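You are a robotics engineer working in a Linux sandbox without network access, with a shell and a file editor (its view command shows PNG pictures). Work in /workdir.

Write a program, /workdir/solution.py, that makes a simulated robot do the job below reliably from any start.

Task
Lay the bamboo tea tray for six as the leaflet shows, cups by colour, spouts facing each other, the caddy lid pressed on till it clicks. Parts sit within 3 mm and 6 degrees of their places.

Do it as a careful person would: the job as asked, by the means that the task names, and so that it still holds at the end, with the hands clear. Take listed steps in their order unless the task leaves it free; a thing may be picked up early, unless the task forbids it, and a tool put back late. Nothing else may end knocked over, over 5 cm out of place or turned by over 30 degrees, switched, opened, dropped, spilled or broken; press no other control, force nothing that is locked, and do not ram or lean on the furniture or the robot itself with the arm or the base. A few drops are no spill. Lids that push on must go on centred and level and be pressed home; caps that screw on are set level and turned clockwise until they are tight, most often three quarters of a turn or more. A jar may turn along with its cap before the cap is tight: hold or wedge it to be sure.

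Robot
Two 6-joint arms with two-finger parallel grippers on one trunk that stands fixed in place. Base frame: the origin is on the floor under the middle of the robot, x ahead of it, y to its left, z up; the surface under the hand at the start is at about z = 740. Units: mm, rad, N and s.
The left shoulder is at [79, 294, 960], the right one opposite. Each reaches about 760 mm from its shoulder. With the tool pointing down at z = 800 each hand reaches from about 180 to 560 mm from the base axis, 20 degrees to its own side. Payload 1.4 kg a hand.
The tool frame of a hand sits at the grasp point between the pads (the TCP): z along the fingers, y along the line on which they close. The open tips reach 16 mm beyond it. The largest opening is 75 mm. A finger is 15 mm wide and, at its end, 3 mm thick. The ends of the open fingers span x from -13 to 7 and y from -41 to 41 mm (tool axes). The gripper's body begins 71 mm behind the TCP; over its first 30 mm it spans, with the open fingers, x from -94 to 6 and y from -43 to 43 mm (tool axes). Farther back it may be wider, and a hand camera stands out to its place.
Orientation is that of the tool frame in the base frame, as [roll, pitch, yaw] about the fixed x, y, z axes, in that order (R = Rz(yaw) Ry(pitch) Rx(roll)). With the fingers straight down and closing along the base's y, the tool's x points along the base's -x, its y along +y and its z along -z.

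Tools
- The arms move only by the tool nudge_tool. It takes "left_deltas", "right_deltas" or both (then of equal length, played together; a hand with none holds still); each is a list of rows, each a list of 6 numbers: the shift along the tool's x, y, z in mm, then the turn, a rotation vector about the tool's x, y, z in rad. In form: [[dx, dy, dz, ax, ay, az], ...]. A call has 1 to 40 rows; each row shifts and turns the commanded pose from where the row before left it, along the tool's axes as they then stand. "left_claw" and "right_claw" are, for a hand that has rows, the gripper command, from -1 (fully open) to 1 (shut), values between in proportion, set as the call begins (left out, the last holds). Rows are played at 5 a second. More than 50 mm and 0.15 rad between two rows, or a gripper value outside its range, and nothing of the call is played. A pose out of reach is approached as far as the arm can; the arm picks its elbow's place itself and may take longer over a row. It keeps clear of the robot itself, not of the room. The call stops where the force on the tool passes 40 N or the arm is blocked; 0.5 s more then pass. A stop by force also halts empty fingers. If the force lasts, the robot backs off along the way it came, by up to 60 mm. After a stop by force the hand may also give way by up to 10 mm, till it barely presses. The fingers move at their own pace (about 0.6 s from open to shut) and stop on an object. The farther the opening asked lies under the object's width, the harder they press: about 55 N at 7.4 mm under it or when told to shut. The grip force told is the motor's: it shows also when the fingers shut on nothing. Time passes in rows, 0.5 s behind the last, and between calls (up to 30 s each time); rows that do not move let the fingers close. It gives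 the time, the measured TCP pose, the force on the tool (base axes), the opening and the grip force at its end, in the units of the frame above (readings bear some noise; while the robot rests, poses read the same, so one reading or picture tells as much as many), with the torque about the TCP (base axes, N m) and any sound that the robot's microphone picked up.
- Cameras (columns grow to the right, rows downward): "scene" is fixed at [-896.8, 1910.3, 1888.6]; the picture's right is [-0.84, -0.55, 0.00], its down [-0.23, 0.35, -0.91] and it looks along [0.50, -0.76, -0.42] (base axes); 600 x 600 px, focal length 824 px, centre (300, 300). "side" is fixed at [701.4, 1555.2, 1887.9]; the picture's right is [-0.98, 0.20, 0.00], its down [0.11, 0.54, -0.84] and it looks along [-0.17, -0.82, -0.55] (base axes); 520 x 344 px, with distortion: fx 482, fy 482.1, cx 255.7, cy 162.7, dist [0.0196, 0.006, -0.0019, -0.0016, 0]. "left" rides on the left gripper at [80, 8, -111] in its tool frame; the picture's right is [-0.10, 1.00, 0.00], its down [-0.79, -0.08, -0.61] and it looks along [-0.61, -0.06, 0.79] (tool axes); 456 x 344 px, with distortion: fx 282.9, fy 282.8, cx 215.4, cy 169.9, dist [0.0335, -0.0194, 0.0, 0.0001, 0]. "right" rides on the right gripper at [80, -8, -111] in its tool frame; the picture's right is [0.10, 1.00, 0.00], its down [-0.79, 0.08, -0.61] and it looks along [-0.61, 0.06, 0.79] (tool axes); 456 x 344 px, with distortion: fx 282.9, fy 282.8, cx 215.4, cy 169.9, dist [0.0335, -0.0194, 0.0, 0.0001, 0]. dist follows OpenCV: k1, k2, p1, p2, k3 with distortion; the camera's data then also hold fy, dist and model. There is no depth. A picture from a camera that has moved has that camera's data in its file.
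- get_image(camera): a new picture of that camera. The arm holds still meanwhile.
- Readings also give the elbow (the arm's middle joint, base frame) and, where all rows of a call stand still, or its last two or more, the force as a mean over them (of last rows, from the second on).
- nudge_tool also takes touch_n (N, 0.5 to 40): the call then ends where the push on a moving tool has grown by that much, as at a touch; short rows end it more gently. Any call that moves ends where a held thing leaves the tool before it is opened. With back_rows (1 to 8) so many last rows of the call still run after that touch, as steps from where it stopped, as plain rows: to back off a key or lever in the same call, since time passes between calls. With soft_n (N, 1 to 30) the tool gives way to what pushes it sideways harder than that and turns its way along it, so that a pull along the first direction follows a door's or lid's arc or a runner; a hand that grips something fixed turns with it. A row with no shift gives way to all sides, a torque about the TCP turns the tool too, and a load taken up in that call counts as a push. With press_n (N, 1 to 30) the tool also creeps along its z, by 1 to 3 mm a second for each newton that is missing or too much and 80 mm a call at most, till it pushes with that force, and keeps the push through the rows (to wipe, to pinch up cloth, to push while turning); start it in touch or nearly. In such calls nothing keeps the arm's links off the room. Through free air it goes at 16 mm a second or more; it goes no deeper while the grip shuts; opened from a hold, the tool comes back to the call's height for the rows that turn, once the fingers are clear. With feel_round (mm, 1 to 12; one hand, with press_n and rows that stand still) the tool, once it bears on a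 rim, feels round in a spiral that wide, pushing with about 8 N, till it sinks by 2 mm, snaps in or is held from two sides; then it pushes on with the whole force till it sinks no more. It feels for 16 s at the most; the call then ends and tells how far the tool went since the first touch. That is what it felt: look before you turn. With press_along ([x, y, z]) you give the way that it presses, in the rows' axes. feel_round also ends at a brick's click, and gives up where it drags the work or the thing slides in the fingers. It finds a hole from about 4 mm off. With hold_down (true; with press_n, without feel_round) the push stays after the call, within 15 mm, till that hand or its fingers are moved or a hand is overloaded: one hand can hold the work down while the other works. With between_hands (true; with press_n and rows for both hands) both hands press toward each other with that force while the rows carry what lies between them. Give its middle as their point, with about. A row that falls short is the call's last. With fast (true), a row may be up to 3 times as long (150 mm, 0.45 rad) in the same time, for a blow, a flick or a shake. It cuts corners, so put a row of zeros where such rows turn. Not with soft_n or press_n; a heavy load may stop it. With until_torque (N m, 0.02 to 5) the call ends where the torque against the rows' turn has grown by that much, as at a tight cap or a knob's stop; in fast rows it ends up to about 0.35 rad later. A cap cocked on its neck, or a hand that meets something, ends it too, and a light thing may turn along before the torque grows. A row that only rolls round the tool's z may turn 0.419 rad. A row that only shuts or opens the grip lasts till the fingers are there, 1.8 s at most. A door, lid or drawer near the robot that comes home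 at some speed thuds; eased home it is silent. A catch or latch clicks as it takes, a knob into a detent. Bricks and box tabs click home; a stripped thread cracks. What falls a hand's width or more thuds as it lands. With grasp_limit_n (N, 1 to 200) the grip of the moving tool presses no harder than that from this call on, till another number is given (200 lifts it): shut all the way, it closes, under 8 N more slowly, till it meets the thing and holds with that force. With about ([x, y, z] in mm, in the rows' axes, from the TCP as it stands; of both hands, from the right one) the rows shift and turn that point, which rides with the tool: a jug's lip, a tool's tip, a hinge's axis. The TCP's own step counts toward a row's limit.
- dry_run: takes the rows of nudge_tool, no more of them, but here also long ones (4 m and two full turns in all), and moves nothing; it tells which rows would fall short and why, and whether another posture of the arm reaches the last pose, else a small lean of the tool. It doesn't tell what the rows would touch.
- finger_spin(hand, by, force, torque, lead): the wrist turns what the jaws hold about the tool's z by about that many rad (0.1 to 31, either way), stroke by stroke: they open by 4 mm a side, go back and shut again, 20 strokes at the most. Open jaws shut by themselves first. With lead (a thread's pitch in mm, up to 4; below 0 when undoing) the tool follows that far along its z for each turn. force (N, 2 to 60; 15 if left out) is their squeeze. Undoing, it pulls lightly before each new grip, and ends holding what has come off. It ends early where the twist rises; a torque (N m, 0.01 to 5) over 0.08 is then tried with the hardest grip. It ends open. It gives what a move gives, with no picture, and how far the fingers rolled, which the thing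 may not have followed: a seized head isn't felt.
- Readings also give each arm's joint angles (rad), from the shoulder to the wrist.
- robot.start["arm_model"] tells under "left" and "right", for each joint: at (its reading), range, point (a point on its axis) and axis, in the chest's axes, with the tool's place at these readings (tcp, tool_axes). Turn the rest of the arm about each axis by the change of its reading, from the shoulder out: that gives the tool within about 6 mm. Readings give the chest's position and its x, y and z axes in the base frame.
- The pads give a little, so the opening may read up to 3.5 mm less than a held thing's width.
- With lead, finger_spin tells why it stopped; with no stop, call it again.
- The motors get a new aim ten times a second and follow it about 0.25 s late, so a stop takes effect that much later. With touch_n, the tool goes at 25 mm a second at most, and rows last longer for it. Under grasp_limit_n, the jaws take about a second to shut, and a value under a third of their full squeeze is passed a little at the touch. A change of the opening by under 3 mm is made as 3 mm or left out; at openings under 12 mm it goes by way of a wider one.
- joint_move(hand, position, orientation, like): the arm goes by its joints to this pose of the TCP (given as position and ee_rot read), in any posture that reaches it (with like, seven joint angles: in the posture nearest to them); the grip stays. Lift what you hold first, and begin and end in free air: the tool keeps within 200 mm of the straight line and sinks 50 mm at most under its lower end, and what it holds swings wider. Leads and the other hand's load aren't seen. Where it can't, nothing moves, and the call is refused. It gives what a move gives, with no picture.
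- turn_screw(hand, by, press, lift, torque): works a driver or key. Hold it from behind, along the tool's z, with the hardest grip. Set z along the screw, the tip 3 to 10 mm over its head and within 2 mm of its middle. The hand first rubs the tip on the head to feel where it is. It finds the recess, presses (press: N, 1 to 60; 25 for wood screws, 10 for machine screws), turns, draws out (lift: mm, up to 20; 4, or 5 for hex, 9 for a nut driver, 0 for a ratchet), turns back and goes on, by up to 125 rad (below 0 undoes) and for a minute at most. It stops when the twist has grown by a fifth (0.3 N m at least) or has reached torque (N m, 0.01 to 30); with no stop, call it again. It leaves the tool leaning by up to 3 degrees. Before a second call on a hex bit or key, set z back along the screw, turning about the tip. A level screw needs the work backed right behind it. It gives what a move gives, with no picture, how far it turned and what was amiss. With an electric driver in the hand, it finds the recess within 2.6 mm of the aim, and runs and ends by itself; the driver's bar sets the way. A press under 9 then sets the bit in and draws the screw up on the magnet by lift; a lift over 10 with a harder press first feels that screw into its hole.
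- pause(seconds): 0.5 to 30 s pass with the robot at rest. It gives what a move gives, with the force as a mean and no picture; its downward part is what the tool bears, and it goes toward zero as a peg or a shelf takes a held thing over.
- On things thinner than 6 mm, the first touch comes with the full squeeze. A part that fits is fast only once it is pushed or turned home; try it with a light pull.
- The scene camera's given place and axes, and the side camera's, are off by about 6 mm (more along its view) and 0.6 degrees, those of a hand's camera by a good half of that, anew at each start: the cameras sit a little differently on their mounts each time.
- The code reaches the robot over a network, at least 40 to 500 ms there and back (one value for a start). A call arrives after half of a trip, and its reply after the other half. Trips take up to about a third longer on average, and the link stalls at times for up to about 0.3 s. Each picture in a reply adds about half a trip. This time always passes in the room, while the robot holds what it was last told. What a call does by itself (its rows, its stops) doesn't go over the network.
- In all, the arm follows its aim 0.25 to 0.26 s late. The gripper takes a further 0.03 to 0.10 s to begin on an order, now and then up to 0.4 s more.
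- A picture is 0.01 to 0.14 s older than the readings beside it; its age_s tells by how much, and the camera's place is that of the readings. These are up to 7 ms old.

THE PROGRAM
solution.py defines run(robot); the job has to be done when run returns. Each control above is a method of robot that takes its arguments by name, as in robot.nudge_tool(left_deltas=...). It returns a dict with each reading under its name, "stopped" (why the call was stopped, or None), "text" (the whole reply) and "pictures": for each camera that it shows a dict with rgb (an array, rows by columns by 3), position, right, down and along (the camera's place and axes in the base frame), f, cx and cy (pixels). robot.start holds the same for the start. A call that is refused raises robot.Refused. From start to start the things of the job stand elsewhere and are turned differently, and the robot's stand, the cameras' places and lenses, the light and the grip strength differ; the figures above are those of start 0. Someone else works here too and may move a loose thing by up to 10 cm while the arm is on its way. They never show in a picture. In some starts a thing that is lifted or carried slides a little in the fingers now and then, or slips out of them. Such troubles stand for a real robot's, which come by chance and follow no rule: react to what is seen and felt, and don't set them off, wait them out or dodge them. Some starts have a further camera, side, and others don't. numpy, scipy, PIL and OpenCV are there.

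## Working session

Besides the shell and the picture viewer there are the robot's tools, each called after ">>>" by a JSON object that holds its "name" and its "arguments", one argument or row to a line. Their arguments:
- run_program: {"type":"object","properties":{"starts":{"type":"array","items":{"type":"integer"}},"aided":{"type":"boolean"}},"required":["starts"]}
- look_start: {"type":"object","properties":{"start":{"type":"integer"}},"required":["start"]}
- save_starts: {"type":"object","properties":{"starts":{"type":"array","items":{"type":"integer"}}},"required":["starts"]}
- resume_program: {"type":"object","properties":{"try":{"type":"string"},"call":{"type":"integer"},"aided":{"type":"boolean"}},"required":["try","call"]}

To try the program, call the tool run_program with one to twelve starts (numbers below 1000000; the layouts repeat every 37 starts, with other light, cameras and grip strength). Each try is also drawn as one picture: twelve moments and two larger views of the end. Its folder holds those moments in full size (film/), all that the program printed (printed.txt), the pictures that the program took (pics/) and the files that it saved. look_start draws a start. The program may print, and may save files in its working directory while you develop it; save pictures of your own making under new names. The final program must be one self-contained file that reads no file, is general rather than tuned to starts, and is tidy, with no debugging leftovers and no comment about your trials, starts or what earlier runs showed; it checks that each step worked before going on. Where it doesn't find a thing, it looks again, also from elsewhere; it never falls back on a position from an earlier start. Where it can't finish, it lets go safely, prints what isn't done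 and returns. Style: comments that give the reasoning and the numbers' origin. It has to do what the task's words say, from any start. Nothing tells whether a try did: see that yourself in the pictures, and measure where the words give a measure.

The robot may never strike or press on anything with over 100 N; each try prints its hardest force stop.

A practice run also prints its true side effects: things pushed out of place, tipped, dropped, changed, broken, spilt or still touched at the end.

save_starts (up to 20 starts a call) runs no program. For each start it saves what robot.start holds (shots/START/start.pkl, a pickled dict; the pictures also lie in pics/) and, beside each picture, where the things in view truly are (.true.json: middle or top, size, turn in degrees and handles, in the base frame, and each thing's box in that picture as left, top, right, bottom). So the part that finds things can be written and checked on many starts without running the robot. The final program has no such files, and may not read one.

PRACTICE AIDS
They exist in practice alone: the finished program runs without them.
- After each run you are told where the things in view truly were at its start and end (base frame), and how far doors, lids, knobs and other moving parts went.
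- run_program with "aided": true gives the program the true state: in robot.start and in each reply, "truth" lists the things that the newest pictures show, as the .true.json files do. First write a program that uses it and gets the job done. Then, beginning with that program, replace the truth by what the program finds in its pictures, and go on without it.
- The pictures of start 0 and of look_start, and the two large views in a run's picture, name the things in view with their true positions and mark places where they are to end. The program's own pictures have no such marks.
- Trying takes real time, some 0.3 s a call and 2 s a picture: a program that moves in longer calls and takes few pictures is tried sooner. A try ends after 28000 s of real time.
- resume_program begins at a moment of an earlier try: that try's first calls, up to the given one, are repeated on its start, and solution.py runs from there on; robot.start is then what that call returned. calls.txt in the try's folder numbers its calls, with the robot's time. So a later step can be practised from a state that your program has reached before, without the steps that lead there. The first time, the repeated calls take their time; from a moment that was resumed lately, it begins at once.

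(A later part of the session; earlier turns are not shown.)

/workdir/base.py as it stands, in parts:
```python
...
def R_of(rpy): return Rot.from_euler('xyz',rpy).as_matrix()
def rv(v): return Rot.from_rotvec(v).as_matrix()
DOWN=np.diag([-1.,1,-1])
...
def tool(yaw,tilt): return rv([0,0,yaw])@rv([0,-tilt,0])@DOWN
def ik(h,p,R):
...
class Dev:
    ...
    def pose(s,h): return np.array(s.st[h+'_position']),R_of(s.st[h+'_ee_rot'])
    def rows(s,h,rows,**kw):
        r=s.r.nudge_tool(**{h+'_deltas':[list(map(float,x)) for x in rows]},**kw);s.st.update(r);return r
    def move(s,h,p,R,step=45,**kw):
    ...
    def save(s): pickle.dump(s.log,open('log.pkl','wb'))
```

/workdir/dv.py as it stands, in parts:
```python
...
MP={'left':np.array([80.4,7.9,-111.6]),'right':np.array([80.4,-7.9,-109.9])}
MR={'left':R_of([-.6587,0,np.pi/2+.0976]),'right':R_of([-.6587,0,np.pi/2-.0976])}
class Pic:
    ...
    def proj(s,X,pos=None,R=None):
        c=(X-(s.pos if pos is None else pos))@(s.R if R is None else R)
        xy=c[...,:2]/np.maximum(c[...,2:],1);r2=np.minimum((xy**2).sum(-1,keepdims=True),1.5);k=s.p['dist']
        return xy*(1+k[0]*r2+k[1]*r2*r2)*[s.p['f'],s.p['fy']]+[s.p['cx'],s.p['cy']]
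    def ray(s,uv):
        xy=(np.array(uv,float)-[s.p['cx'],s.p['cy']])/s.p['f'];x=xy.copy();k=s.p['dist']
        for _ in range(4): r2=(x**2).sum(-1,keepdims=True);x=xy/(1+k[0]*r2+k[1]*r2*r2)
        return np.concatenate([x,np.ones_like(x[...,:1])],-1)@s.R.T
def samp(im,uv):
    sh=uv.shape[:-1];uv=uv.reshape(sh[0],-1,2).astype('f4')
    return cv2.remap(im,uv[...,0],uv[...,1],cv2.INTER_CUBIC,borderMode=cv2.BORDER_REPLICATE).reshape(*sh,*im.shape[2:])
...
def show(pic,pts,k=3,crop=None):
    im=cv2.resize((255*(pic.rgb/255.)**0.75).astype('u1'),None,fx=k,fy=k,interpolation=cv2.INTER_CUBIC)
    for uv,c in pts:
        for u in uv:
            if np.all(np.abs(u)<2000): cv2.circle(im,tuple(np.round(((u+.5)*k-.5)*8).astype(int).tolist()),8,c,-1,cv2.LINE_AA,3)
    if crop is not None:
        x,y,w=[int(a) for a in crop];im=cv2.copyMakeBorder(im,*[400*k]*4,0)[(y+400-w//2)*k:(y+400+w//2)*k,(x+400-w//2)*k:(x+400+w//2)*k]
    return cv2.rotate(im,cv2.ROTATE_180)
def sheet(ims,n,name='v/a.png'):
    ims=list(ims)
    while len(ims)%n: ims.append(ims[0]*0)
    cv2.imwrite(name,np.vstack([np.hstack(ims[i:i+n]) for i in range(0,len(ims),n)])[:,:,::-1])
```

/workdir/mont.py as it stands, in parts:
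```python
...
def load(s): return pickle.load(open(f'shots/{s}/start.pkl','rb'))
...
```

```bash
cd /workdir
cat > e2.py <<'E'
def run(robot):
    D=Dev(robot)
    def snap(h,tag): 
        r=robot.get_image(camera=h);D.log.append(dict(D.st,pictures=r['pictures'],cam=h,tag=tag))
    D.move('right',[400,-330,900],tool(0,0.3))
    D.move('left',[450,150,900],tool(0,0.3))
    for h in('left','right'):
        for c in(-1,-.5,0,.5,1,-1):
            r=D.rows(h,[[0]*6]*3,**{h+'_claw':c});print(h,c,r[h+'_width'],r[h+'_finger_force']);snap(h,'w')
    D.move('right',[420,-130,900],tool(0,0))
    D.move('left',[420,130,940],tool(-1.57,1.0));snap('left','side')
    D.move('right',[380,-130,900],tool(1.57,0));snap('left','front')
    D.move('right',[380,-130,900],tool(-1.2,0));snap('left','back')
    D.move('left',[420,200,940],tool(0,0.3))
    print(robot.dry_run(left_deltas=[[0,0,0,0,0,0],[-300,0,0,0,0,0]])['text'])
    r=D.move('left',[700,200,940],tool(0,0.3));print(r['text'])
    D.save()
E
cat base.py e2.py > solution.py
```

```text
(no output)
```

>>> {"name": "run_program", "arguments": {
  "starts": [0]
}}

```text
start 0: the program ran to its end; ended at 45 s after 36 calls; force stops 0; side effects: none; picture: runs/006_start0/film.png
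truly, at the start (base frame, mm): bamboo tea tray middle [410.0, -7.0, 759.0], turned -93.0 degrees; cup stand middle [296.0, 208.0, 748.0], turned 172.0 degrees; green tea cup middle [410.0, -292.0, 758.0], turned 169.0 degrees; cup stand middle [292.0, -222.0, 748.0], turned -31.0 degrees; white tea cup middle [395.0, 297.0, 758.0], turned -95.0 degrees; cup stand middle [409.0, 195.0, 748.0], turned -91.0 degrees; blue tea cup middle [500.0, -293.0, 758.0], turned -90.0 degrees; cup stand middle [397.0, -211.0, 748.0], turned -91.0 degrees; blue tea cup middle [465.0, 278.0, 758.0], turned -85.0 degrees; cup stand middle [491.0, 198.0, 748.0], turned -86.0 degrees; green tea cup middle [328.0, -315.0, 758.0], turned 147.0 degrees; cup stand middle [490.0, -218.0, 748.0], turned -94.0 degrees; white tea cup middle [287.0, 294.0, 758.0], turned -109.0 degrees; clay teapot middle [425.0, 388.0, 771.0], turned 16.0 degrees; tea infuser middle [308.0, 416.0, 762.0], turned -95.0 degrees; teapot lid middle [581.0, 226.0, 755.0], turned -87.0 degrees
truly, at the end (base frame, mm): bamboo tea tray middle [410.0, -7.0, 759.0], turned -93.0 degrees; cup stand middle [296.0, 208.0, 748.0], turned 172.0 degrees; green tea cup middle [410.0, -292.0, 758.0], turned 169.0 degrees; cup stand middle [292.0, -222.0, 748.0], turned -31.0 degrees; white tea cup middle [395.0, 297.0, 758.0], turned -95.0 degrees; cup stand middle [409.0, 195.0, 748.0], turned -91.0 degrees; blue tea cup middle [500.0, -293.0, 758.0], turned -90.0 degrees; cup stand middle [397.0, -211.0, 748.0], turned -91.0 degrees; blue tea cup middle [465.0, 278.0, 758.0], turned -85.0 degrees; cup stand middle [491.0, 198.0, 748.0], turned -86.0 degrees; green tea cup middle [328.0, -315.0, 758.0], turned 147.0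 degrees; cup stand middle [490.0, -218.0, 748.0], turned -94.0 degrees; white tea cup middle [287.0, 294.0, 758.0], turned -109.0 degrees; clay teapot middle [425.0, 388.0, 771.0], turned 16.0 degrees; tea infuser middle [308.0, 416.0, 762.0], turned -95.0 degrees; teapot lid middle [581.0, 226.0, 755.0], turned -87.0 degrees
left -1 74.9 0.0
left -0.5 55.9 0.0
left 0 38.0 0.1
left 0.5 19.0 0.0
left 1 0.0 42.4
left -1 74.9 0.0
right -1 74.9 0.1
right -0.5 55.9 0.1
right 0 38.0 0.0
right 0.5 19.0 0.2
right 1 0.0 42.4
right -1 74.4 0.0
left hand would fall short: row 2 (row 2: joint 4 at its end (1 is at the shoulder); short by 170.0 mm and 0.0 rad; no clear posture reaches the last pose from here)
target [700. 200. 940.] -> [567.2 199.1 944.6] None 
time_s: 44.9
left_position: [567.2, 199.1, 944.6]
left_ee_rot: [-3.138, 0.323, -3.136]
left_wrist_force: [-2.3, 0.4, -2.1]
left_wrist_torque: [0.0, -0.01, 0.01]
left_width: 74.9
left_finger_force: 0.1
left_joint angles: [0.199, 1.066, 0.0, 0.342, 1.417, 1.632, 0.194]
left_elbow: [306.2, 250.2, 1087.9]
left hand out of reach, approached as far as the arm can: row 4 (row 4: joint 4 at its end (1 is at the shoulder); short by 16.0 mm and 0.0 rad)
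right_position: [377.8, -126.7, 900.3]
right_ee_rot: [3.141, -0.014, 1.965]
right_wrist_force: [1.4, 1.0, 0.0]
right_wrist_torque: [0.02, -0.01, 0.0]
right_width: 74.4
right_finger_force: 0.0
right_joint angles: [0.37, 0.375, 0.0, 1.7, 1.066, 1.557, 1.548]
right_elbow: [169.1, -258.0, 1205.9]
left joints allow a turn about the tool's z of: [2.269, 0.0]
chest position: [0.0, -0.0, 960.1]
chest axes: [[1.0, 0.0, 0.0], [0.0, 1.0, 0.0], [0.0, 0.0, 1.0]]
```

```bash
cd /workdir; cat > t3.py <<'E'
from dv import *
L=pickle.load(open('runs/006_start0/log.pkl','rb'))
def grid(r):
    im=r['pictures'][r['cam']]['rgb'];im=cv2.resize((255*(im/255.)**0.55).astype('u1'),None,fx=2,fy=2,interpolation=cv2.INTER_CUBIC)
    for x in range(0,456,50):
        for y in range(0,344,50): cv2.drawMarker(im,(2*x,2*y),(255,0,0),0,6)
    return im[200:]
ims=[grid(L[i]) for i in(0,2,4,6)]
sheet(ims,2)
ims=[]
for r in L[12:]:
    p=Pic(r,'left');t=np.array(r['right_position']);R=R_of(r['right_ee_rot'])
    pts=np.array([[x,0,z] for x in range(-100,130,25) for z in range(0,-260,-25)]) if r['tag']=='side' else np.array([[0,x,z] for x in range(-75,80,25) for z in range(0,-260,-25)])
    ims.append(show(p,[(p.proj(pts@R.T+t),(255,0,0))],2)[:,150:750])
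sheet(ims,3,'v/b.png')
E
python3 t3.py
```

```text
(no output)
```

View /workdir/v/a.png

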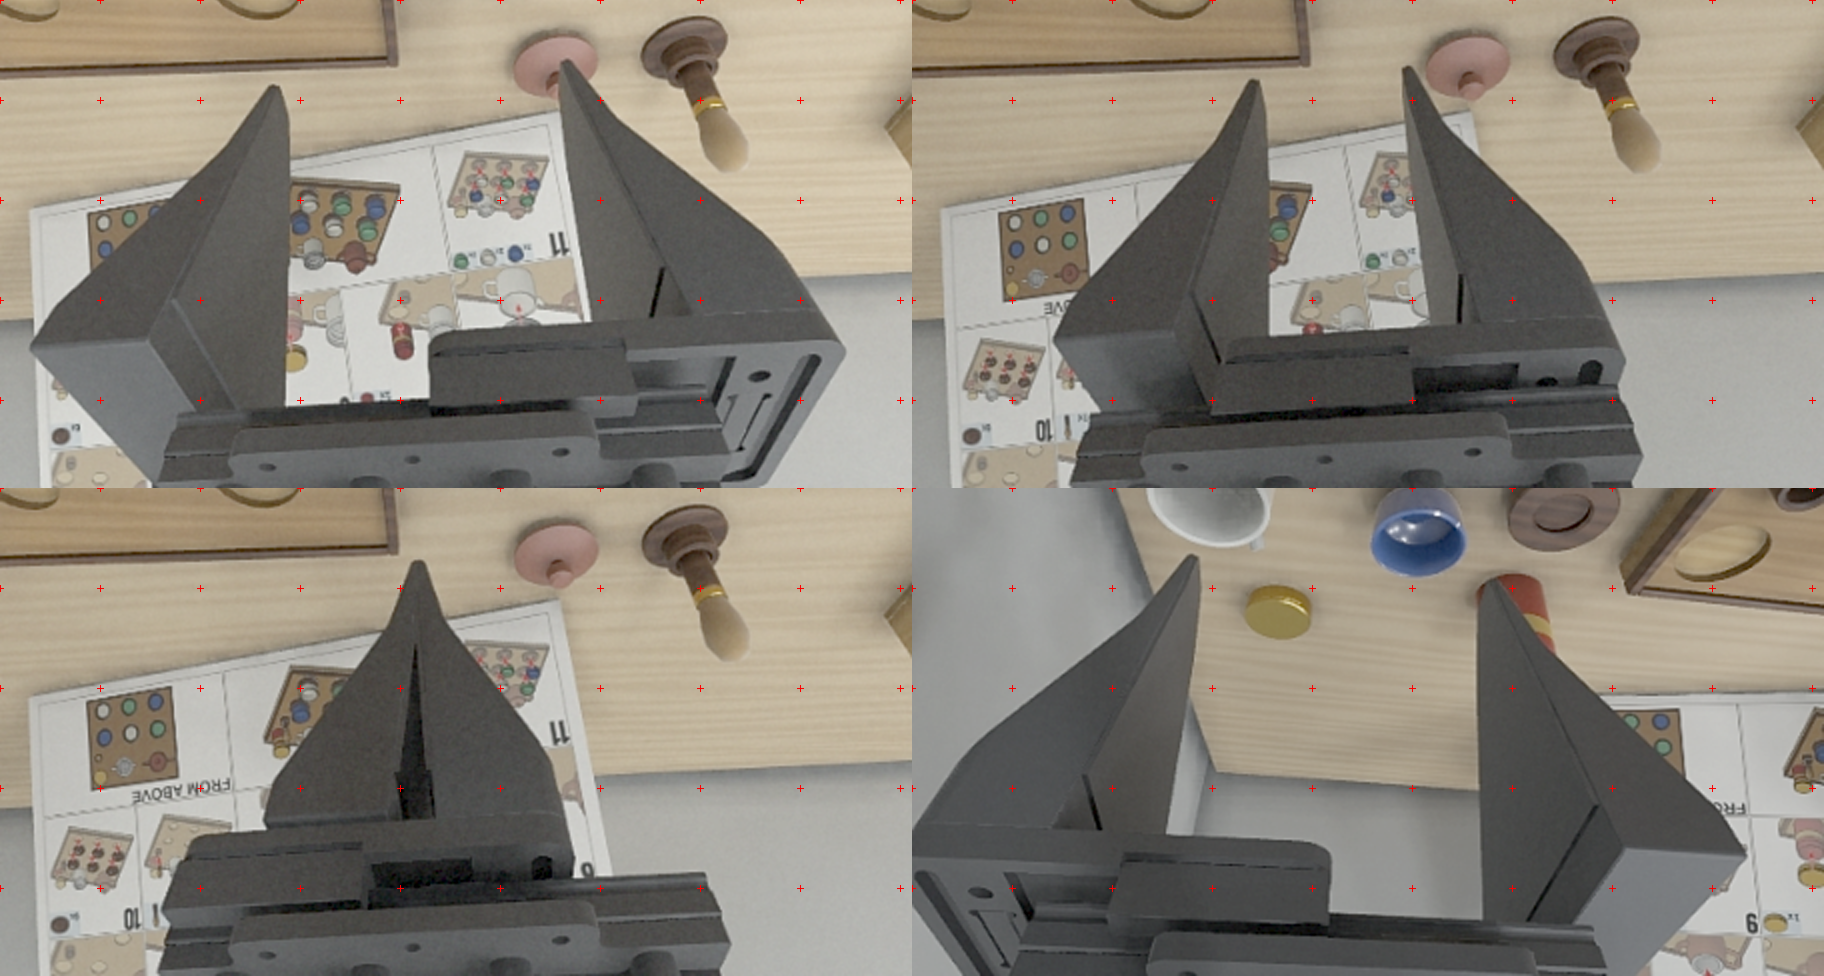

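View /workdir/v/b.png

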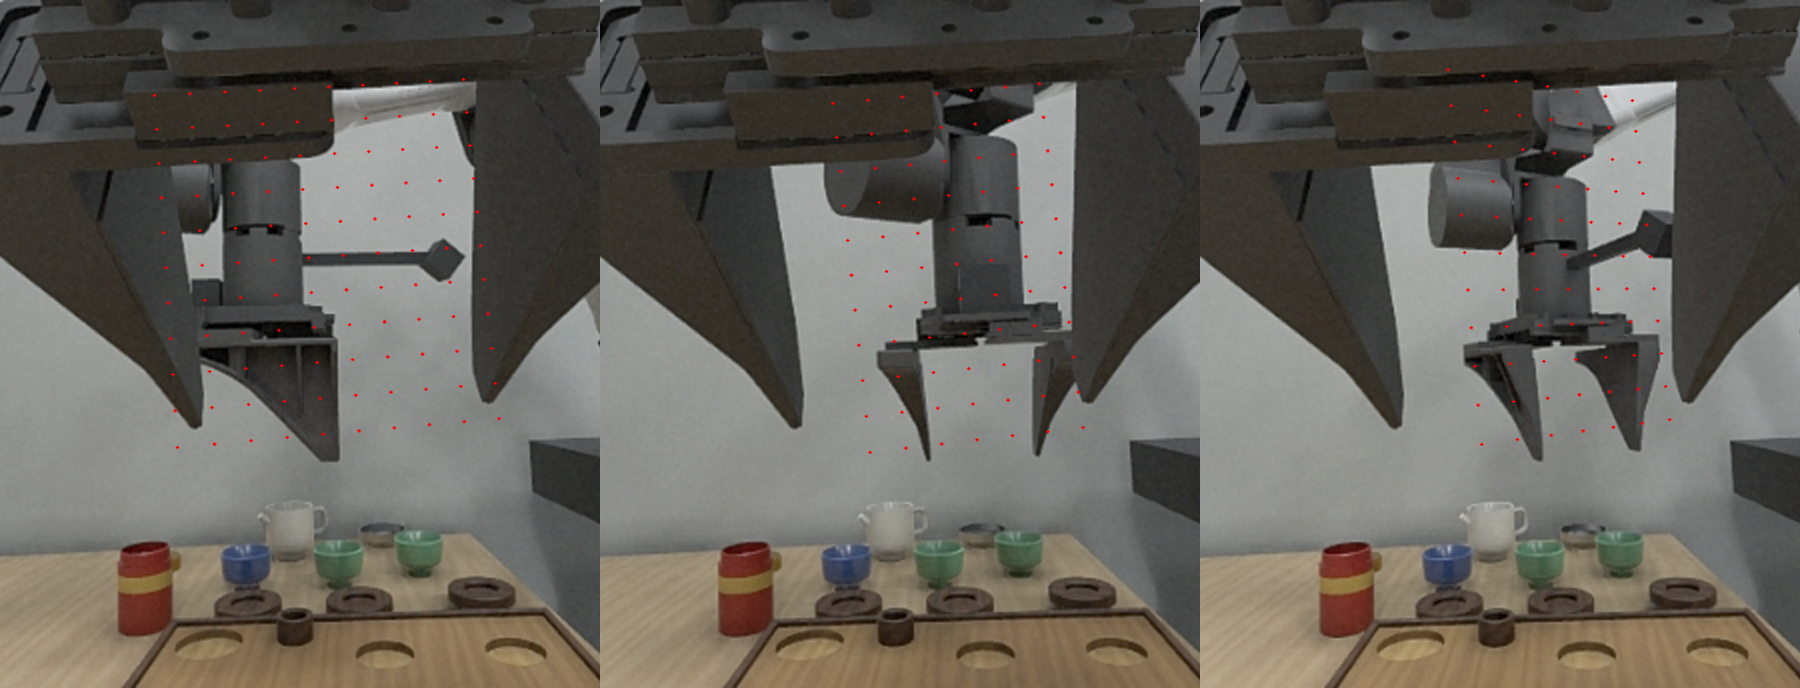

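```bash
cd /workdir; cat > t4.py <<'E'
from dv import *
L=pickle.load(open('runs/006_start0/log.pkl','rb'))[:12]
def mk(r,h):
    p=Pic(r,h);p.pos=MP[h].copy();p.R=MR[h].copy();p.w=r[h+'_width'];return p
pics=[mk(r,r['cam']) for r in L]
def tri(obs,sg=-1):
    A=0;b=0
    for i,uv in obs:
        p=pics[i];r=p.ray(uv);r/=np.linalg.norm(r);o=p.pos-[0,sg*p.w/2,0];M=np.eye(3)-np.outer(r,r);A=A+M;b=b+M@o
    return np.linalg.solve(A,b)
print(tri([(0,(136,143)),(2,(170,140)),(4,(207,136.5))]),tri([(0,(15.5,273)),(2,(71.5,269)),(4,(132,263.5))]),tri([(0,(74.5,271)),(2,(132,267.5))]),tri([(0,(119,176)),(2,(153,174)),(4,(192.5,171))]))
print(tri([(0,(283,130)),(2,(248.5,133)),(4,(211,136.5))],1),tri([(0,(423,276)),(2,(357,280))],1),tri([(0,(386,221)),(2,(333.5,230))],1))
p=pics[0]
for uv in((144.5,160),(145,190),(145,240),(143,302)):
    r=p.ray(uv);print(p.pos+r*(-37.5+1.7-p.pos[1])/r[1])
E
python3 t4.py
```

```text
[ 5.19 -3.94 14.51] [  5.94 -25.49 -59.76] [  4.74  -6.71 -59.9 ] [ -4.67 -12.2   -0.41]
[ 3.93 -1.71 16.81] [  0.25  22.61 -65.15] [ -1.15  22.72 -44.16]
[  0.77 -35.8    4.44]
[ -9.28 -35.8   -7.  ]
[-24.26 -35.8  -25.69]
[-38.76 -35.8  -47.92]
```

```bash
cd /workdir; cat >> t4.py <<'E'
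for p in pics:p.key=(0,p.h)
for s in range(1,24):
    d=pickle.load(open(f'shots/{s}/start.pkl','rb'))
    for h in('left','right'):
        p=mk(d,h);p.key=(s,h);pics.append(p)
ZA=np.array([14,7,0,-6,-20,-35,-44.]);ZB=np.array([10,2,-7,-18,-30,-42.])
A=np.array([[5,2.7],[5,4.5],[3,7],[2,9],[2,15],[2,20],[2,23]],float)
B=np.array([[-6,0],[-10,0],[-17,0],[-26,0],[-35,0],[-45,0]],float)
G=np.r_[A.ravel(),B.ravel(),15.5]
def model(G,w):
    A=G[:14].reshape(-1,2);B=G[14:26].reshape(-1,2);P=[];T=[]
    for sg in(-1,1):
        for V,Z,pol in((A,ZA,1),(B,ZB,-1)):
            if pol<0 and w<30: continue
            V3=np.c_[V[:,0],sg*(V[:,1]+w/2),Z]
            for a,b in zip(V3,V3[1:]):
                t=np.array([.17,.5,.83])[:,None];P.append(a+(b-a)*t);T.append(np.tile((b-a)/np.linalg.norm(b-a)*pol*sg,(3,1)))
        P.append(np.array([[5,sg*(1.2+w/2),G[26]]]*3));T.append(np.array([[0,1.,0]]*3))
    return np.vstack(P),np.vstack(T)
def search(pic,X,T,Lr):
    uv=pic.proj(X);t=pic.proj(X+T*.5)-uv;t/=np.linalg.norm(t,axis=1,keepdims=True)+1e-9;n=np.c_[t[:,1],-t[:,0]]
    s=np.arange(-Lr-1,Lr+1.01,.5)
    pts=uv[:,None,None]+s[None,:,None,None]*n[:,None,None]+np.array([-.7,0,.7])[None,None,:,None]*t[:,None,None]
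    pr=samp(cv2.GaussianBlur(pic.rgb.astype('f4'),(0,0),.6),pts).mean(2).mean(-1)
    g=pr[:,2:]-pr[:,:-2];s=s[1:-1]
    k=np.argmax(g*np.exp(-.5*(s/Lr)**2),1);k=np.clip(k,1,len(s)-2);i=np.arange(len(k))
    for _ in range(2): k=np.clip(k+(g[i,k+1]>g[i,k])-1*(g[i,k-1]>g[i,k]),1,len(s)-2)
    a,b,c=g[i,k-1],g[i,k],g[i,k+1];off=s[k]+.25*np.clip((a-c)/(a-2*b+c-1e-9),-2,2)
    return uv+n*off[:,None],n,b>6
keys=sorted({p.key for p in pics});mt={k:np.zeros(6) for k in keys}
for it,Lr in enumerate((16,14,12,10,8,6,5,4,3,3,2,2,2,2)):
    N=len(G)+6*len(keys);H=np.eye(N)*(1e3 if it<2 else .05);b=np.zeros(N);E=[]
    for j,k in enumerate(keys):
        ix=len(G)+6*j+np.arange(6);w=np.array([1/3.5**2]*3+[1/1.**2]*3)*(Lr/3)**2;H[ix,ix]=w;b[ix]=-w*mt[k]
    for p in pics:
        x0=mt[p.key];p.pos=MP[p.h]+x0[:3];p.R=rv(x0[3:]/160)@MR[p.h]
        X,T=model(G,p.w);m,n,g=search(p,X,T,Lr)
        f=lambda X,x:((p.proj(X,p.pos+x[:3],rv(x[3:]/160)@p.R)-m)*n).sum(1)
        e=f(X,np.zeros(6));J=np.c_[np.array([(f(model(G+np.eye(len(G))[j]*.01,p.w)[0],np.zeros(6))-e)/.01 for j in range(len(G))]).T,np.array([(f(X,np.eye(6)[j]*.01)-e)/.01 for j in range(6)]).T]
        w=g/(1+(e/(Lr/5))**2)*(3 if p.key[0]==0 else 1);j=keys.index(p.key);ix=np.r_[:len(G),len(G)+6*j:len(G)+6*j+6]
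        H[np.ix_(ix,ix)]+=J.T@(J*w[:,None]);b[ix]-=J.T@(e*w);E.append(np.median(abs(e[g])))
    for j in (15,17,19): H[j,j]+=1e3;b[j]-=1e3*G[j]
    x=np.linalg.solve(H,b);G=G+x[:len(G)]
    for j,k in enumerate(keys): mt[k]+=x[len(G)+6*j:][:6]
print(np.c_[G[:14].reshape(-1,2),ZA],'\n',np.c_[G[14:26].reshape(-1,2),ZB],G[26],np.array(E))
for h in('left','right'):
    M=np.array([mt[k] for k in keys if k[1]==h]);print(h,M.mean(0),M.std(0),abs(M).max(0),mt[0,h])
sheet([show(p,[(p.proj(model(G,p.w)[0]),(255,255,0))],1)[:230] for p in pics[:6:2]+pics[12:52:8]],4)
E
python3 t4.py | tail -22
```

```text
[ 5.19 -3.94 14.51] [  5.94 -25.49 -59.76] [  4.74  -6.71 -59.9 ] [ -4.67 -12.2   -0.41]
[ 3.93 -1.71 16.81] [  0.25  22.61 -65.15] [ -1.15  22.72 -44.16]
[  0.77 -35.8    4.44]
[ -9.28 -35.8   -7.  ]
[-24.26 -35.8  -25.69]
[-38.76 -35.8  -47.92]
[[  5.91   2.87  14.  ]
 [  5.81   4.16   7.  ]
 [  6.02   5.3    0.  ]
 [  5.07   6.88  -6.  ]
 [  7.78   8.66 -20.  ]
 [  6.05  17.08 -35.  ]
 [  6.71  20.06 -44.  ]] 
 [[-10.44   0.    10.  ]
 [-17.73   0.     2.  ]
 [-23.41   0.02  -7.  ]
 [-35.64   1.19 -18.  ]
 [-45.68   1.73 -30.  ]
 [-60.46   3.51 -42.  ]] 16.611535309003084 [0.09 0.09 0.08 0.16 1.78 0.1  0.1  0.12 0.12 0.2  1.82 0.16 0.12 0.11 0.07 0.09 0.11 0.12 0.08 0.07 0.08 0.09 0.09 0.1  0.08 0.1  0.07 0.1  0.1  0.08 0.09
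 0.09 0.06 0.07 0.14 0.08 0.15 0.09 0.09 0.11 0.11 0.06 0.08 0.07 0.09 0.11 0.11 0.08 0.07 0.09 0.08 0.08 0.08 0.1  0.09 0.11 0.11 0.1 ]
left [-0.12  0.79  1.14 -0.17  0.05 -0.04] [2.52 1.92 3.37 0.5  0.49 0.31] [5.97 4.18 7.48 1.39 1.44 0.63] [ 1.94  2.01 -3.07 -1.39  0.47 -0.49]
right [-0.05 -0.59  0.3   0.08 -0.02 -0.05] [3.28 2.12 3.44 0.44 0.6  0.42] [ 7.72  4.35 10.21  0.98  1.26  1.02] [ 1.12 -0.04 -0.9  -0.25  1.22  0.39]
```

```bash
cd /workdir
cat > e3.py <<'E'
def run(robot):
    D=Dev(robot);rng=np.random.default_rng(0);out=[]
    D.move('right',[300,-330,980],DOWN)
    h='left';cmd=list(D.pose(h))
    def go(p,R,step=45,tail=0,tag=''):
        p0,R0=cmd;v=Rot.from_matrix(R0.T@R).as_rotvec()
        n=int(max(np.linalg.norm(p-p0)/step,np.linalg.norm(v)/0.14))+1
        rows=[];Rc=R0
        for i in range(n):
            rows.append([*(Rc.T@((p-p0)/n)),*(v/n)]);Rc=Rc@rv(v/n)
        r=D.rows(h,rows+[[0]*6]*tail);cmd[:]=p.copy(),R.copy()
        out.append(dict(tag=tag,cmd=(p.copy(),R.copy()),read=D.pose(h),q=r[h+'_joint angles'],f=r[h+'_wrist_force'],t=r[h+'_wrist_torque'],time=r['time_s']))
    for c,R in (([480,60,880],tool(-.5,.4)),([330,250,880],tool(0.3,0.1)),([590,20,880],tool(-.5,.7))):
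        c=np.array(c,float);go(c,R,tag='big');go(c,R,tag='wait');go(c,R,tail=5,tag='wait')
        for ax in range(3):
            for sg,n in((1,5),(-1,10),(1,5)):
                for i in range(n): go(cmd[0]+np.eye(3)[ax]*sg*3,R,tag='ax%d'%ax)
        for i in range(10): go(c+rng.uniform(-1,1,3)*[15,30,25],R@rv(rng.normal(0,.04,3)),tag='rnd')
    pickle.dump(out,open('fr.pkl','wb'))
E
cat base.py e3.py > solution.py
```

```text
(no output)
```

>>> {"name": "run_program", "arguments": {
  "starts": [0,3]
}}

```text
start 0: the program ran to its end; ended at 215 s after 220 calls; force stops 0; side effects: none; picture: runs/007_start0/film.png
truly, at the start (base frame, mm): bamboo tea tray middle [410.0, -7.0, 759.0], turned -93.0 degrees; cup stand middle [296.0, 208.0, 748.0], turned 172.0 degrees; green tea cup middle [410.0, -292.0, 758.0], turned 169.0 degrees; cup stand middle [292.0, -222.0, 748.0], turned -31.0 degrees; white tea cup middle [395.0, 297.0, 758.0], turned -95.0 degrees; cup stand middle [409.0, 195.0, 748.0], turned -91.0 degrees; blue tea cup middle [500.0, -293.0, 758.0], turned -90.0 degrees; cup stand middle [397.0, -211.0, 748.0], turned -91.0 degrees; blue tea cup middle [465.0, 278.0, 758.0], turned -85.0 degrees; cup stand middle [491.0, 198.0, 748.0], turned -86.0 degrees; green tea cup middle [328.0, -315.0, 758.0], turned 147.0 degrees; cup stand middle [490.0, -218.0, 748.0], turned -94.0 degrees; white tea cup middle [287.0, 294.0, 758.0], turned -109.0 degrees; clay teapot middle [425.0, 388.0, 771.0], turned 16.0 degrees; tea infuser middle [308.0, 416.0, 762.0], turned -95.0 degrees; teapot lid middle [581.0, 226.0, 755.0], turned -87.0 degrees
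truly, at the end (base frame, mm): bamboo tea tray middle [410.0, -7.0, 759.0], turned -93.0 degrees; cup stand middle [296.0, 208.0, 748.0], turned 172.0 degrees; green tea cup middle [410.0, -292.0, 758.0], turned 169.0 degrees; cup stand middle [292.0, -222.0, 748.0], turned -31.0 degrees; white tea cup middle [395.0, 297.0, 758.0], turned -95.0 degrees; cup stand middle [409.0, 195.0, 748.0], turned -91.0 degrees; blue tea cup middle [500.0, -293.0, 758.0], turned -90.0 degrees; cup stand middle [397.0, -211.0, 748.0], turned -91.0 degrees; blue tea cup middle [465.0, 278.0, 758.0], turned -85.0 degrees; cup stand middle [491.0, 198.0, 748.0], turned -86.0 degrees; green tea cup middle [328.0, -315.0, 758.0], turned 147.0 degrees; cup stand middle [490.0, -218.0, 748.0], turned -94.0 degrees; white tea cup middle [287.0, 294.0, 758.0], turned -109.0 degrees; clay teapot middle [425.0, 388.0, 771.0], turned 16.0 degrees; tea infuser middle [308.0, 416.0, 762.0], turned -95.0 degrees; teapot lid middle [581.0, 226.0, 755.0], turned -87.0 degrees

start 3: the program ran to its end; ended at 221 s after 220 calls; force stops 0; side effects: none; picture: runs/007_start3/film.png
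truly, at the start (base frame, mm): bamboo tea tray middle [472.0, 8.0, 759.0], turned -88.0 degrees; cup stand middle [344.0, 219.0, 748.0], turned -95.0 degrees; green tea cup middle [426.0, -327.0, 758.0], turned -84.0 degrees; cup stand middle [326.0, -189.0, 748.0], turned 91.0 degrees; white tea cup middle [436.0, 299.0, 758.0], turned 41.0 degrees; cup stand middle [651.0, 238.0, 748.0], turned 100.0 degrees; blue tea cup middle [504.0, -310.0, 758.0], turned -63.0 degrees; cup stand middle [456.0, -199.0, 748.0], turned -105.0 degrees; blue tea cup middle [603.0, 412.0, 758.0], turned 166.0 degrees; cup stand middle [477.0, 219.0, 748.0], turned -92.0 degrees; green tea cup middle [345.0, -305.0, 758.0], turned -126.0 degrees; cup stand middle [648.0, -351.0, 748.0], turned 24.0 degrees; white tea cup middle [330.0, 307.0, 758.0], turned 32.0 degrees; clay teapot middle [466.0, 394.0, 771.0], turned 15.0 degrees; tea infuser middle [348.0, 391.0, 762.0], turned -83.0 degrees; teapot lid middle [666.0, 138.0, 755.0], turned -76.0 degrees
truly, at the end (base frame, mm): bamboo tea tray middle [472.0, 8.0, 759.0], turned -88.0 degrees; cup stand middle [344.0, 219.0, 748.0], turned -95.0 degrees; green tea cup middle [426.0, -327.0, 758.0], turned -84.0 degrees; cup stand middle [326.0, -189.0, 748.0], turned 91.0 degrees; white tea cup middle [436.0, 299.0, 758.0], turned 41.0 degrees; cup stand middle [651.0, 238.0, 748.0], turned 100.0 degrees; blue tea cup middle [504.0, -310.0, 758.0], turned -63.0 degrees; cup stand middle [456.0, -199.0, 748.0], turned -105.0 degrees; blue tea cup middle [603.0, 412.0, 758.0], turned 166.0 degrees; cup stand middle [477.0, 219.0, 748.0], turned -92.0 degrees; green tea cup middle [345.0, -305.0, 758.0], turned -126.0 degrees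; cup stand middle [648.0, -351.0, 748.0], turned 24.0 degrees; white tea cup middle [330.0, 307.0, 758.0], turned 32.0 degrees; clay teapot middle [466.0, 394.0, 771.0], turned 15.0 degrees; tea infuser middle [348.0, 391.0, 762.0], turned -83.0 degrees; teapot lid middle [666.0, 138.0, 755.0], turned -76.0 degrees
```

```bash
cd /workdir; cat > t5.py <<'E'
from base import *
import glob
ims=[]
for f in sorted(glob.glob('runs/*/fr.pkl')):
    O=pickle.load(open(f,'rb'));qc=np.array([ik('left',*o['cmd']) for o in O]);qr=np.array([ik('left',*o['read']) for o in O])
    im=np.full((6*130,900,3),255,'u1')
    for j in range(6):
        y0=65+130*j;cv2.line(im,(0,y0),(900,y0),(200,200,200))
        for k in(-.01,.01):cv2.line(im,(0,int(y0+k*3000)),(900,int(y0+k*3000)),(230,230,230))
        for i in range(1,len(O)):
            d=qr[i,j]-qr[i-1,j];c=(0,0,255) if d>.0015 else (255,0,0) if d<-.0015 else (0,0,0)
            cv2.circle(im,(4*i+10,int(y0-3000*(qc[i,j]-qr[i,j]))),2,c,-1)
    ims.append(im)
    dq=np.diff(qr,axis=0);e=(qc-qr)[1:]
    for j in range(6): print(j,[ (round(1e3*np.median(e[m,j]),1),round(1e3*np.std(e[m,j]),1),m.sum().item()) for m in(dq[:,j]>.002,dq[:,j]<-.002)])
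cv2.imwrite('v/a.png',np.hstack(ims))
E
python3 t5.py | sed 's/np.float64//g'
```

```text
0 [((4.3), (2.7), 53), ((-3.3), (2.0), 53)]
1 [((13.2), (6.0), 55), ((-17.3), (5.5), 45)]
2 [((10.8), (3.8), 82), ((-10.8), (7.4), 80)]
3 [((6.5), (4.6), 71), ((-9.7), (4.3), 70)]
4 [((7.3), (4.0), 22), ((-6.8), (4.7), 26)]
5 [((7.9), (3.3), 44), ((-6.4), (3.4), 48)]
0 [((4.7), (3.2), 47), ((-4.1), (2.8), 50)]
1 [((16.7), (7.9), 54), ((-16.5), (6.3), 48)]
2 [((5.3), (5.8), 83), ((-16.9), (8.8), 80)]
3 [((12.9), (7.0), 72), ((-5.6), (6.0), 70)]
4 [((5.5), (3.9), 22), ((-8.5), (4.2), 21)]
5 [((5.5), (2.6), 46), ((-7.7), (3.0), 48)]
```

View /workdir/v/a.png

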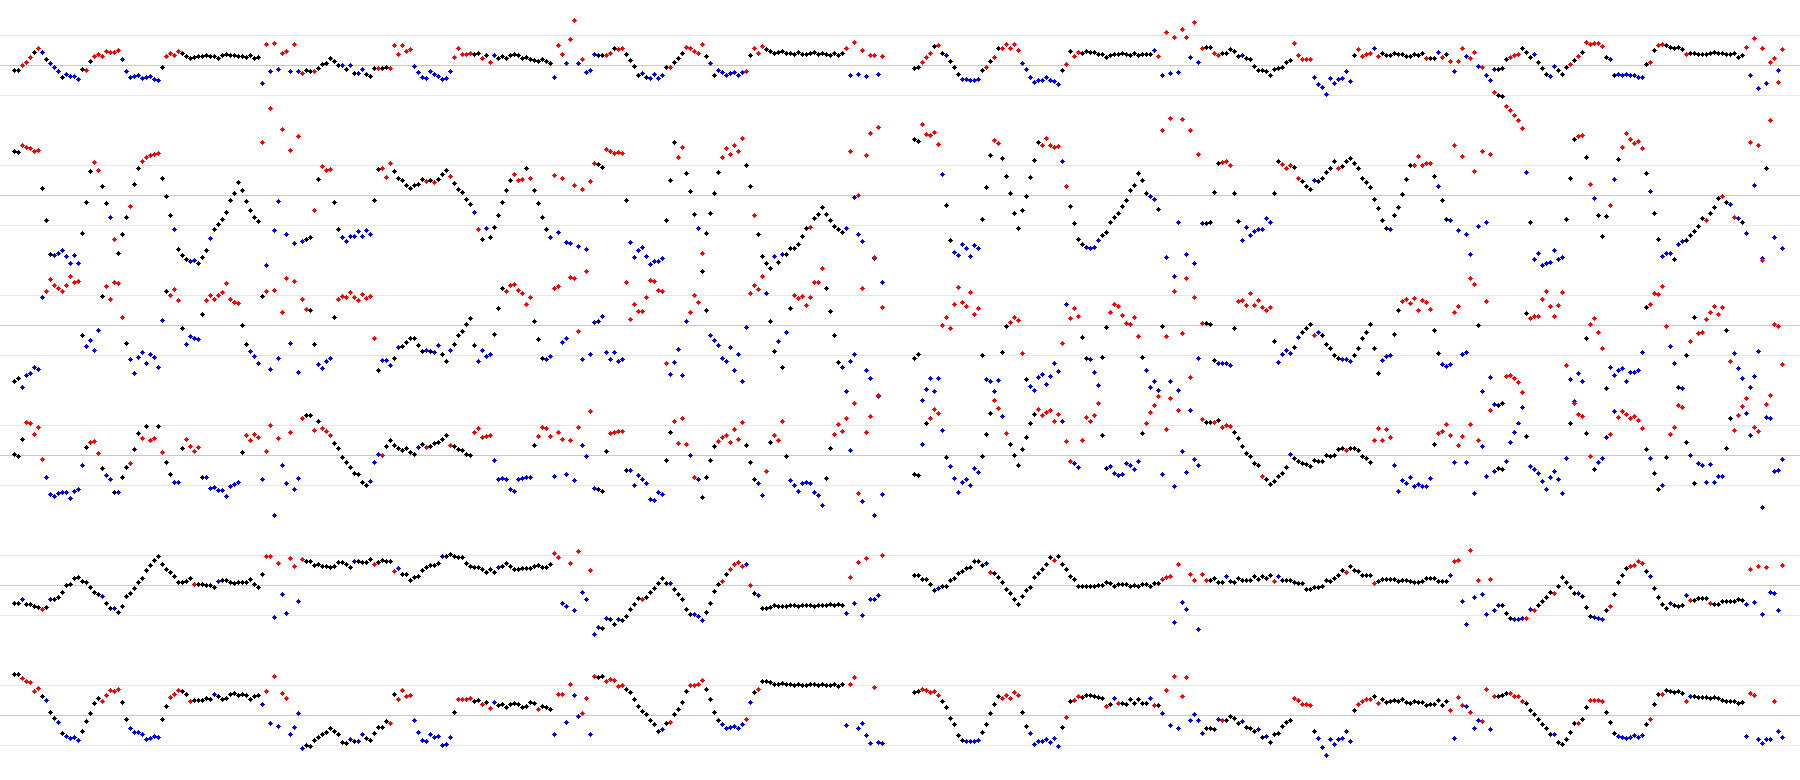

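```bash
cd /workdir; ls -l --time-style=full-iso runs/007_start*/ runs/005_start0 | awk '{print $7,$9}'; python3 - <<'E'
from base import *
O=pickle.load(open('runs/007_start3/fr.pkl','rb'))
np.set_printoptions(precision=1)
for o in O[:3]+O[43:76]:
    qc=ik('left',*o['cmd']);qr=ik('left',*o['read']);print(o['tag'],o['cmd'][0],o['read'][0]-o['cmd'][0],(qc-qr)*1e3,(np.array(o['q'])*1e3)[[0,1,3,4,5,6]].astype(int),o['f'])
E
```

```text
 
 
00:00:00.000000000 calls.txt
20:24:40.882323433 film
00:00:00.000000000 film.png
20:24:24.758324157 log.pkl
20:24:22.939900459 pics
20:24:06.622793638 printed.txt
20:20:15.045679217 solution.py
 
 
 
00:00:00.000000000 calls.txt
20:43:00.494274050 film
00:00:00.000000000 film.png
20:42:36.799912886 fr.pkl
20:36:51.129626128 pics
20:36:51.106789796 printed.txt
20:36:50.504481550 solution.py
 
 
 
00:00:00.000000000 calls.txt
20:43:07.750273724 film
00:00:00.000000000 film.png
20:42:42.706274849 fr.pkl
20:36:51.445684299 pics
20:36:51.410428028 printed.txt
20:36:50.848744935 solution.py
big [480.  60. 880.] [-3.   1.8  5.1] [ -2.   19.7 -12.2  -6.4   3.7   6.8] [ 518  648 1351  742 1574   26] [1.5, -0.3, 0.2]
wait [480.  60. 880.] [-3.   1.3  4.9] [ -1.1  18.6 -11.1  -6.4   3.3   7.6] [ 518  648 1351  742 1576   26] [-0.1, 0.2, 0.0]
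wait [480.  60. 880.] [-2.9  1.1  4.9] [-0.8 17.8 -9.8 -6.9  3.2  7.9] [ 520  648 1351  742 1576   26] [-1.1, 1.1, 0.5]
ax2 [480.  60. 883.] [-2.2 -1.  -8.7] [  3.7 -16.6  -4.2   4.8  -0.4   5.8] [ 524  681 1337  740 1580   24] [1.5, -0.9, -1.1]
ax2 [480.  60. 886.] [ -2.5  -1.2 -10.7] [  4.4 -17.4 -11.   12.4  -0.7   6.4] [ 524  679 1337  744 1580   24] [-0.3, -0.2, -0.6]
ax2 [480.  60. 889.] [ -2.8  -1.  -11.1] [  4.3 -17.8 -11.6  11.3  -0.6   6.4] [ 524  677 1328  754 1580   24] [-0.2, -0.1, -1.0]
ax2 [480.  60. 892.] [ -3.3  -0.6 -12.1] [  4.1 -17.5 -15.7  13.1  -0.4   6.2] [ 524  675 1321  764 1580   24] [-0.2, -0.1, 0.3]
ax2 [480.  60. 895.] [ -3.2  -0.4 -12.1] [  3.6 -15.  -20.1  17.1  -0.3   5.7] [ 524  672 1316  773 1580   24] [0.0, -0.3, -0.1]
ax2 [480.  60. 892.] [-3.1 -0.4 -9.2] [  3.5 -13.6 -10.8   6.4  -0.3   5.6] [ 524  672 1316  773 1580   24] [1.3, -1.2, -0.7]
ax2 [480.  60. 889.] [-2.7 -0.2 -6.3] [  2.6 -12.6  -0.7  -4.6   0.8   2.9] [ 524  672 1316  771 1580   23] [0.0, -0.4, -0.2]
ax2 [480.  60. 886.] [-1.3 -1.3 -3.2] [ 3.2 -9.1  4.1 -4.   0.4  3.4] [ 524  672 1318  761 1580   23] [1.3, -1.1, -0.4]
ax2 [480.  60. 883.] [-1.  -1.5 -1.8] [ 3.4 -7.6  6.9 -6.3 -0.5  5.4] [ 524  672 1325  752 1580   23] [2.2, -1.5, -0.3]
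ax2 [480.  60. 880.] [-1.3 -1.5 -1.4] [ 3.6 -6.2  6.2 -6.9  0.2  3.8] [ 524  674 1333  744 1580   23] [0.3, -0.2, 0.2]
ax2 [480.  60. 877.] [-1.8 -1.3 -1.1] [ 3.8 -3.8  3.3 -6.5  0.1  3.9] [ 524  672 1344  731 1580   23] [0.8, -0.8, 1.1]
ax2 [480.  60. 874.] [-1.5 -1.3 -0.8] [ 3.5 -1.8  0.5 -2.8  0.2  3.6] [ 524  672 1356  717 1580   23] [0.7, -0.8, 0.4]
ax2 [480.  60. 871.] [-1.4 -1.1  0.5] [ 3.1  1.4  0.2 -3.6 -0.5  5.1] [ 524  674 1363  709 1580   23] [0.9, -0.4, 0.5]
ax2 [480.  60. 868.] [-1.1 -1.7  2. ] [ 3.9  3.3  2.4 -4.7 -0.1  3.9] [ 524  674 1368  698 1580   23] [1.6, -1.1, -0.1]
ax2 [480.  60. 865.] [-1.7 -0.9  2. ] [ 3.1  7.1 -3.9 -2.2 -0.6  5.1] [ 524  674 1382  686 1580   23] [1.7, -0.8, 1.2]
ax2 [480.  60. 868.] [-1.9 -1.1 -0.7] [  3.6   4.7 -10.9   7.2   0.    3.7] [ 524  674 1381  686 1580   23] [-0.1, 0.6, -0.2]
ax2 [480.  60. 871.] [-2.6 -0.7 -3.7] [  3.6   0.5 -15.1  10.6   0.1   3.7] [ 524  674 1381  691 1580   23] [-0.8, 0.8, -0.4]
ax2 [480.  60. 874.] [-3.3 -0.2 -5.7] [  3.5  -0.6 -20.8  14.3  -0.5   5.5] [ 524  672 1375  700 1580   23] [-1.2, -0.5, -1.4]
ax2 [480.  60. 877.] [-2.8 -1.4 -5.5] [  5.   -1.6 -18.9  16.4   0.4   3.2] [ 525  672 1365  710 1580   23] [1.6, 0.0, -1.6]
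ax2 [480.  60. 880.] [-2.6 -0.4 -7.7] [  3.   -4.8 -21.7  19.5   0.4   3.2] [ 524  672 1360  717 1580   23] [-1.1, 0.6, -0.3]
rnd [484.1  46.2 857. ] [1.1 0.9 9.7] [-3.4 21.4 -0.4 -6.4  1.8  0.6] [ 538  691 1360  653 1581   24] [-1.9, 1.6, -0.1]
rnd [483.2  73.8 882.2] [ -3.6  -4.9 -10.3] [ 10.9 -20.9  -3.7   8.4   2.6   8.1] [ 520  648 1407  679 1623   16] [-0.1, 0.1, -0.7]
rnd [490.7  32.  891.5] [1.6 0.4 7.7] [ -2.9  25.6 -18.9  18.8   2.7  -3.6] [ 565  717 1189  791 1627   72] [-2.6, 2.2, -1.0]
rnd [474.   55.4 856.4] [-3.1 -1.5 -9.8] [  9.  -27.1  11.1 -10.5 -12.6  13. ] [ 525  682 1450  607 1534   14] [0.9, -0.5, -0.7]
rnd [483.5  53.  904.9] [ -2.3   1.7 -10.1] [ -2.4  -9.  -21.7  14.9   6.7  -4.4] [ 541  672 1272  798 1620   26] [-2.8, 2.2, -1.6]
rnd [485.7  53.3 861.8] [-1.1 -5.3 11.1] [11.9 25.2 -2.7  1.  -5.9  6.1] [ 532  700 1316  710 1564   10] [-0.6, 0.1, 0.4]
rnd [479.6  83.4 901.7] [-0.1 -4.  -4.6] [  9.3 -20.   15.7  -6.   -8.2  12.5] [ 468  579 1421  705 1501  -84] [2.5, -1.6, 0.4]
rnd [482.8  50.3 874.6] [-0.7 -1.6  2.9] [  2.5  21.5 -28.4  25.9   3.4  -1.9] [ 550  740 1218  820 1599  -37] [-2.7, 1.8, -0.3]
rnd [467.5  80.  894.4] [-2.7 -6.4 -7.6] [ 14.2 -23.    9.2  -1.6   1.6   0.1] [ 531  595 1428  735 1625  -12] [3.2, -1.7, 0.1]
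rnd [475.1  39.  877.5] [-1.4  3.4  2.7] [  0.8  13.6 -11.1  -3.5 -14.8  -1.7] [ 553  639 1398  660 1580   72] [-3.0, 1.5, -0.9]
big [330. 250. 880.] [ 1.8 -2.1 -2.5] [ 5.4 -9.6  0.6 11.7  3.4 -6.1] [ 147  159 2058  831 1611  433] [0.2, -0.6, -0.2]
wait [330. 250. 880.] [ 1.6 -1.9 -2.5] [ 5.8 -9.5  0.4 10.8  1.4 -4.7] [ 147  159 2058  831 1611  435] [1.4, -1.1, -0.3]
wait [330. 250. 880.] [ 1.5 -1.9 -2.5] [ 5.8 -9.1  0.  10.9  1.4 -4.6] [ 147  159 2058  831 1611  435] [0.7, -0.4, -0.3]
```

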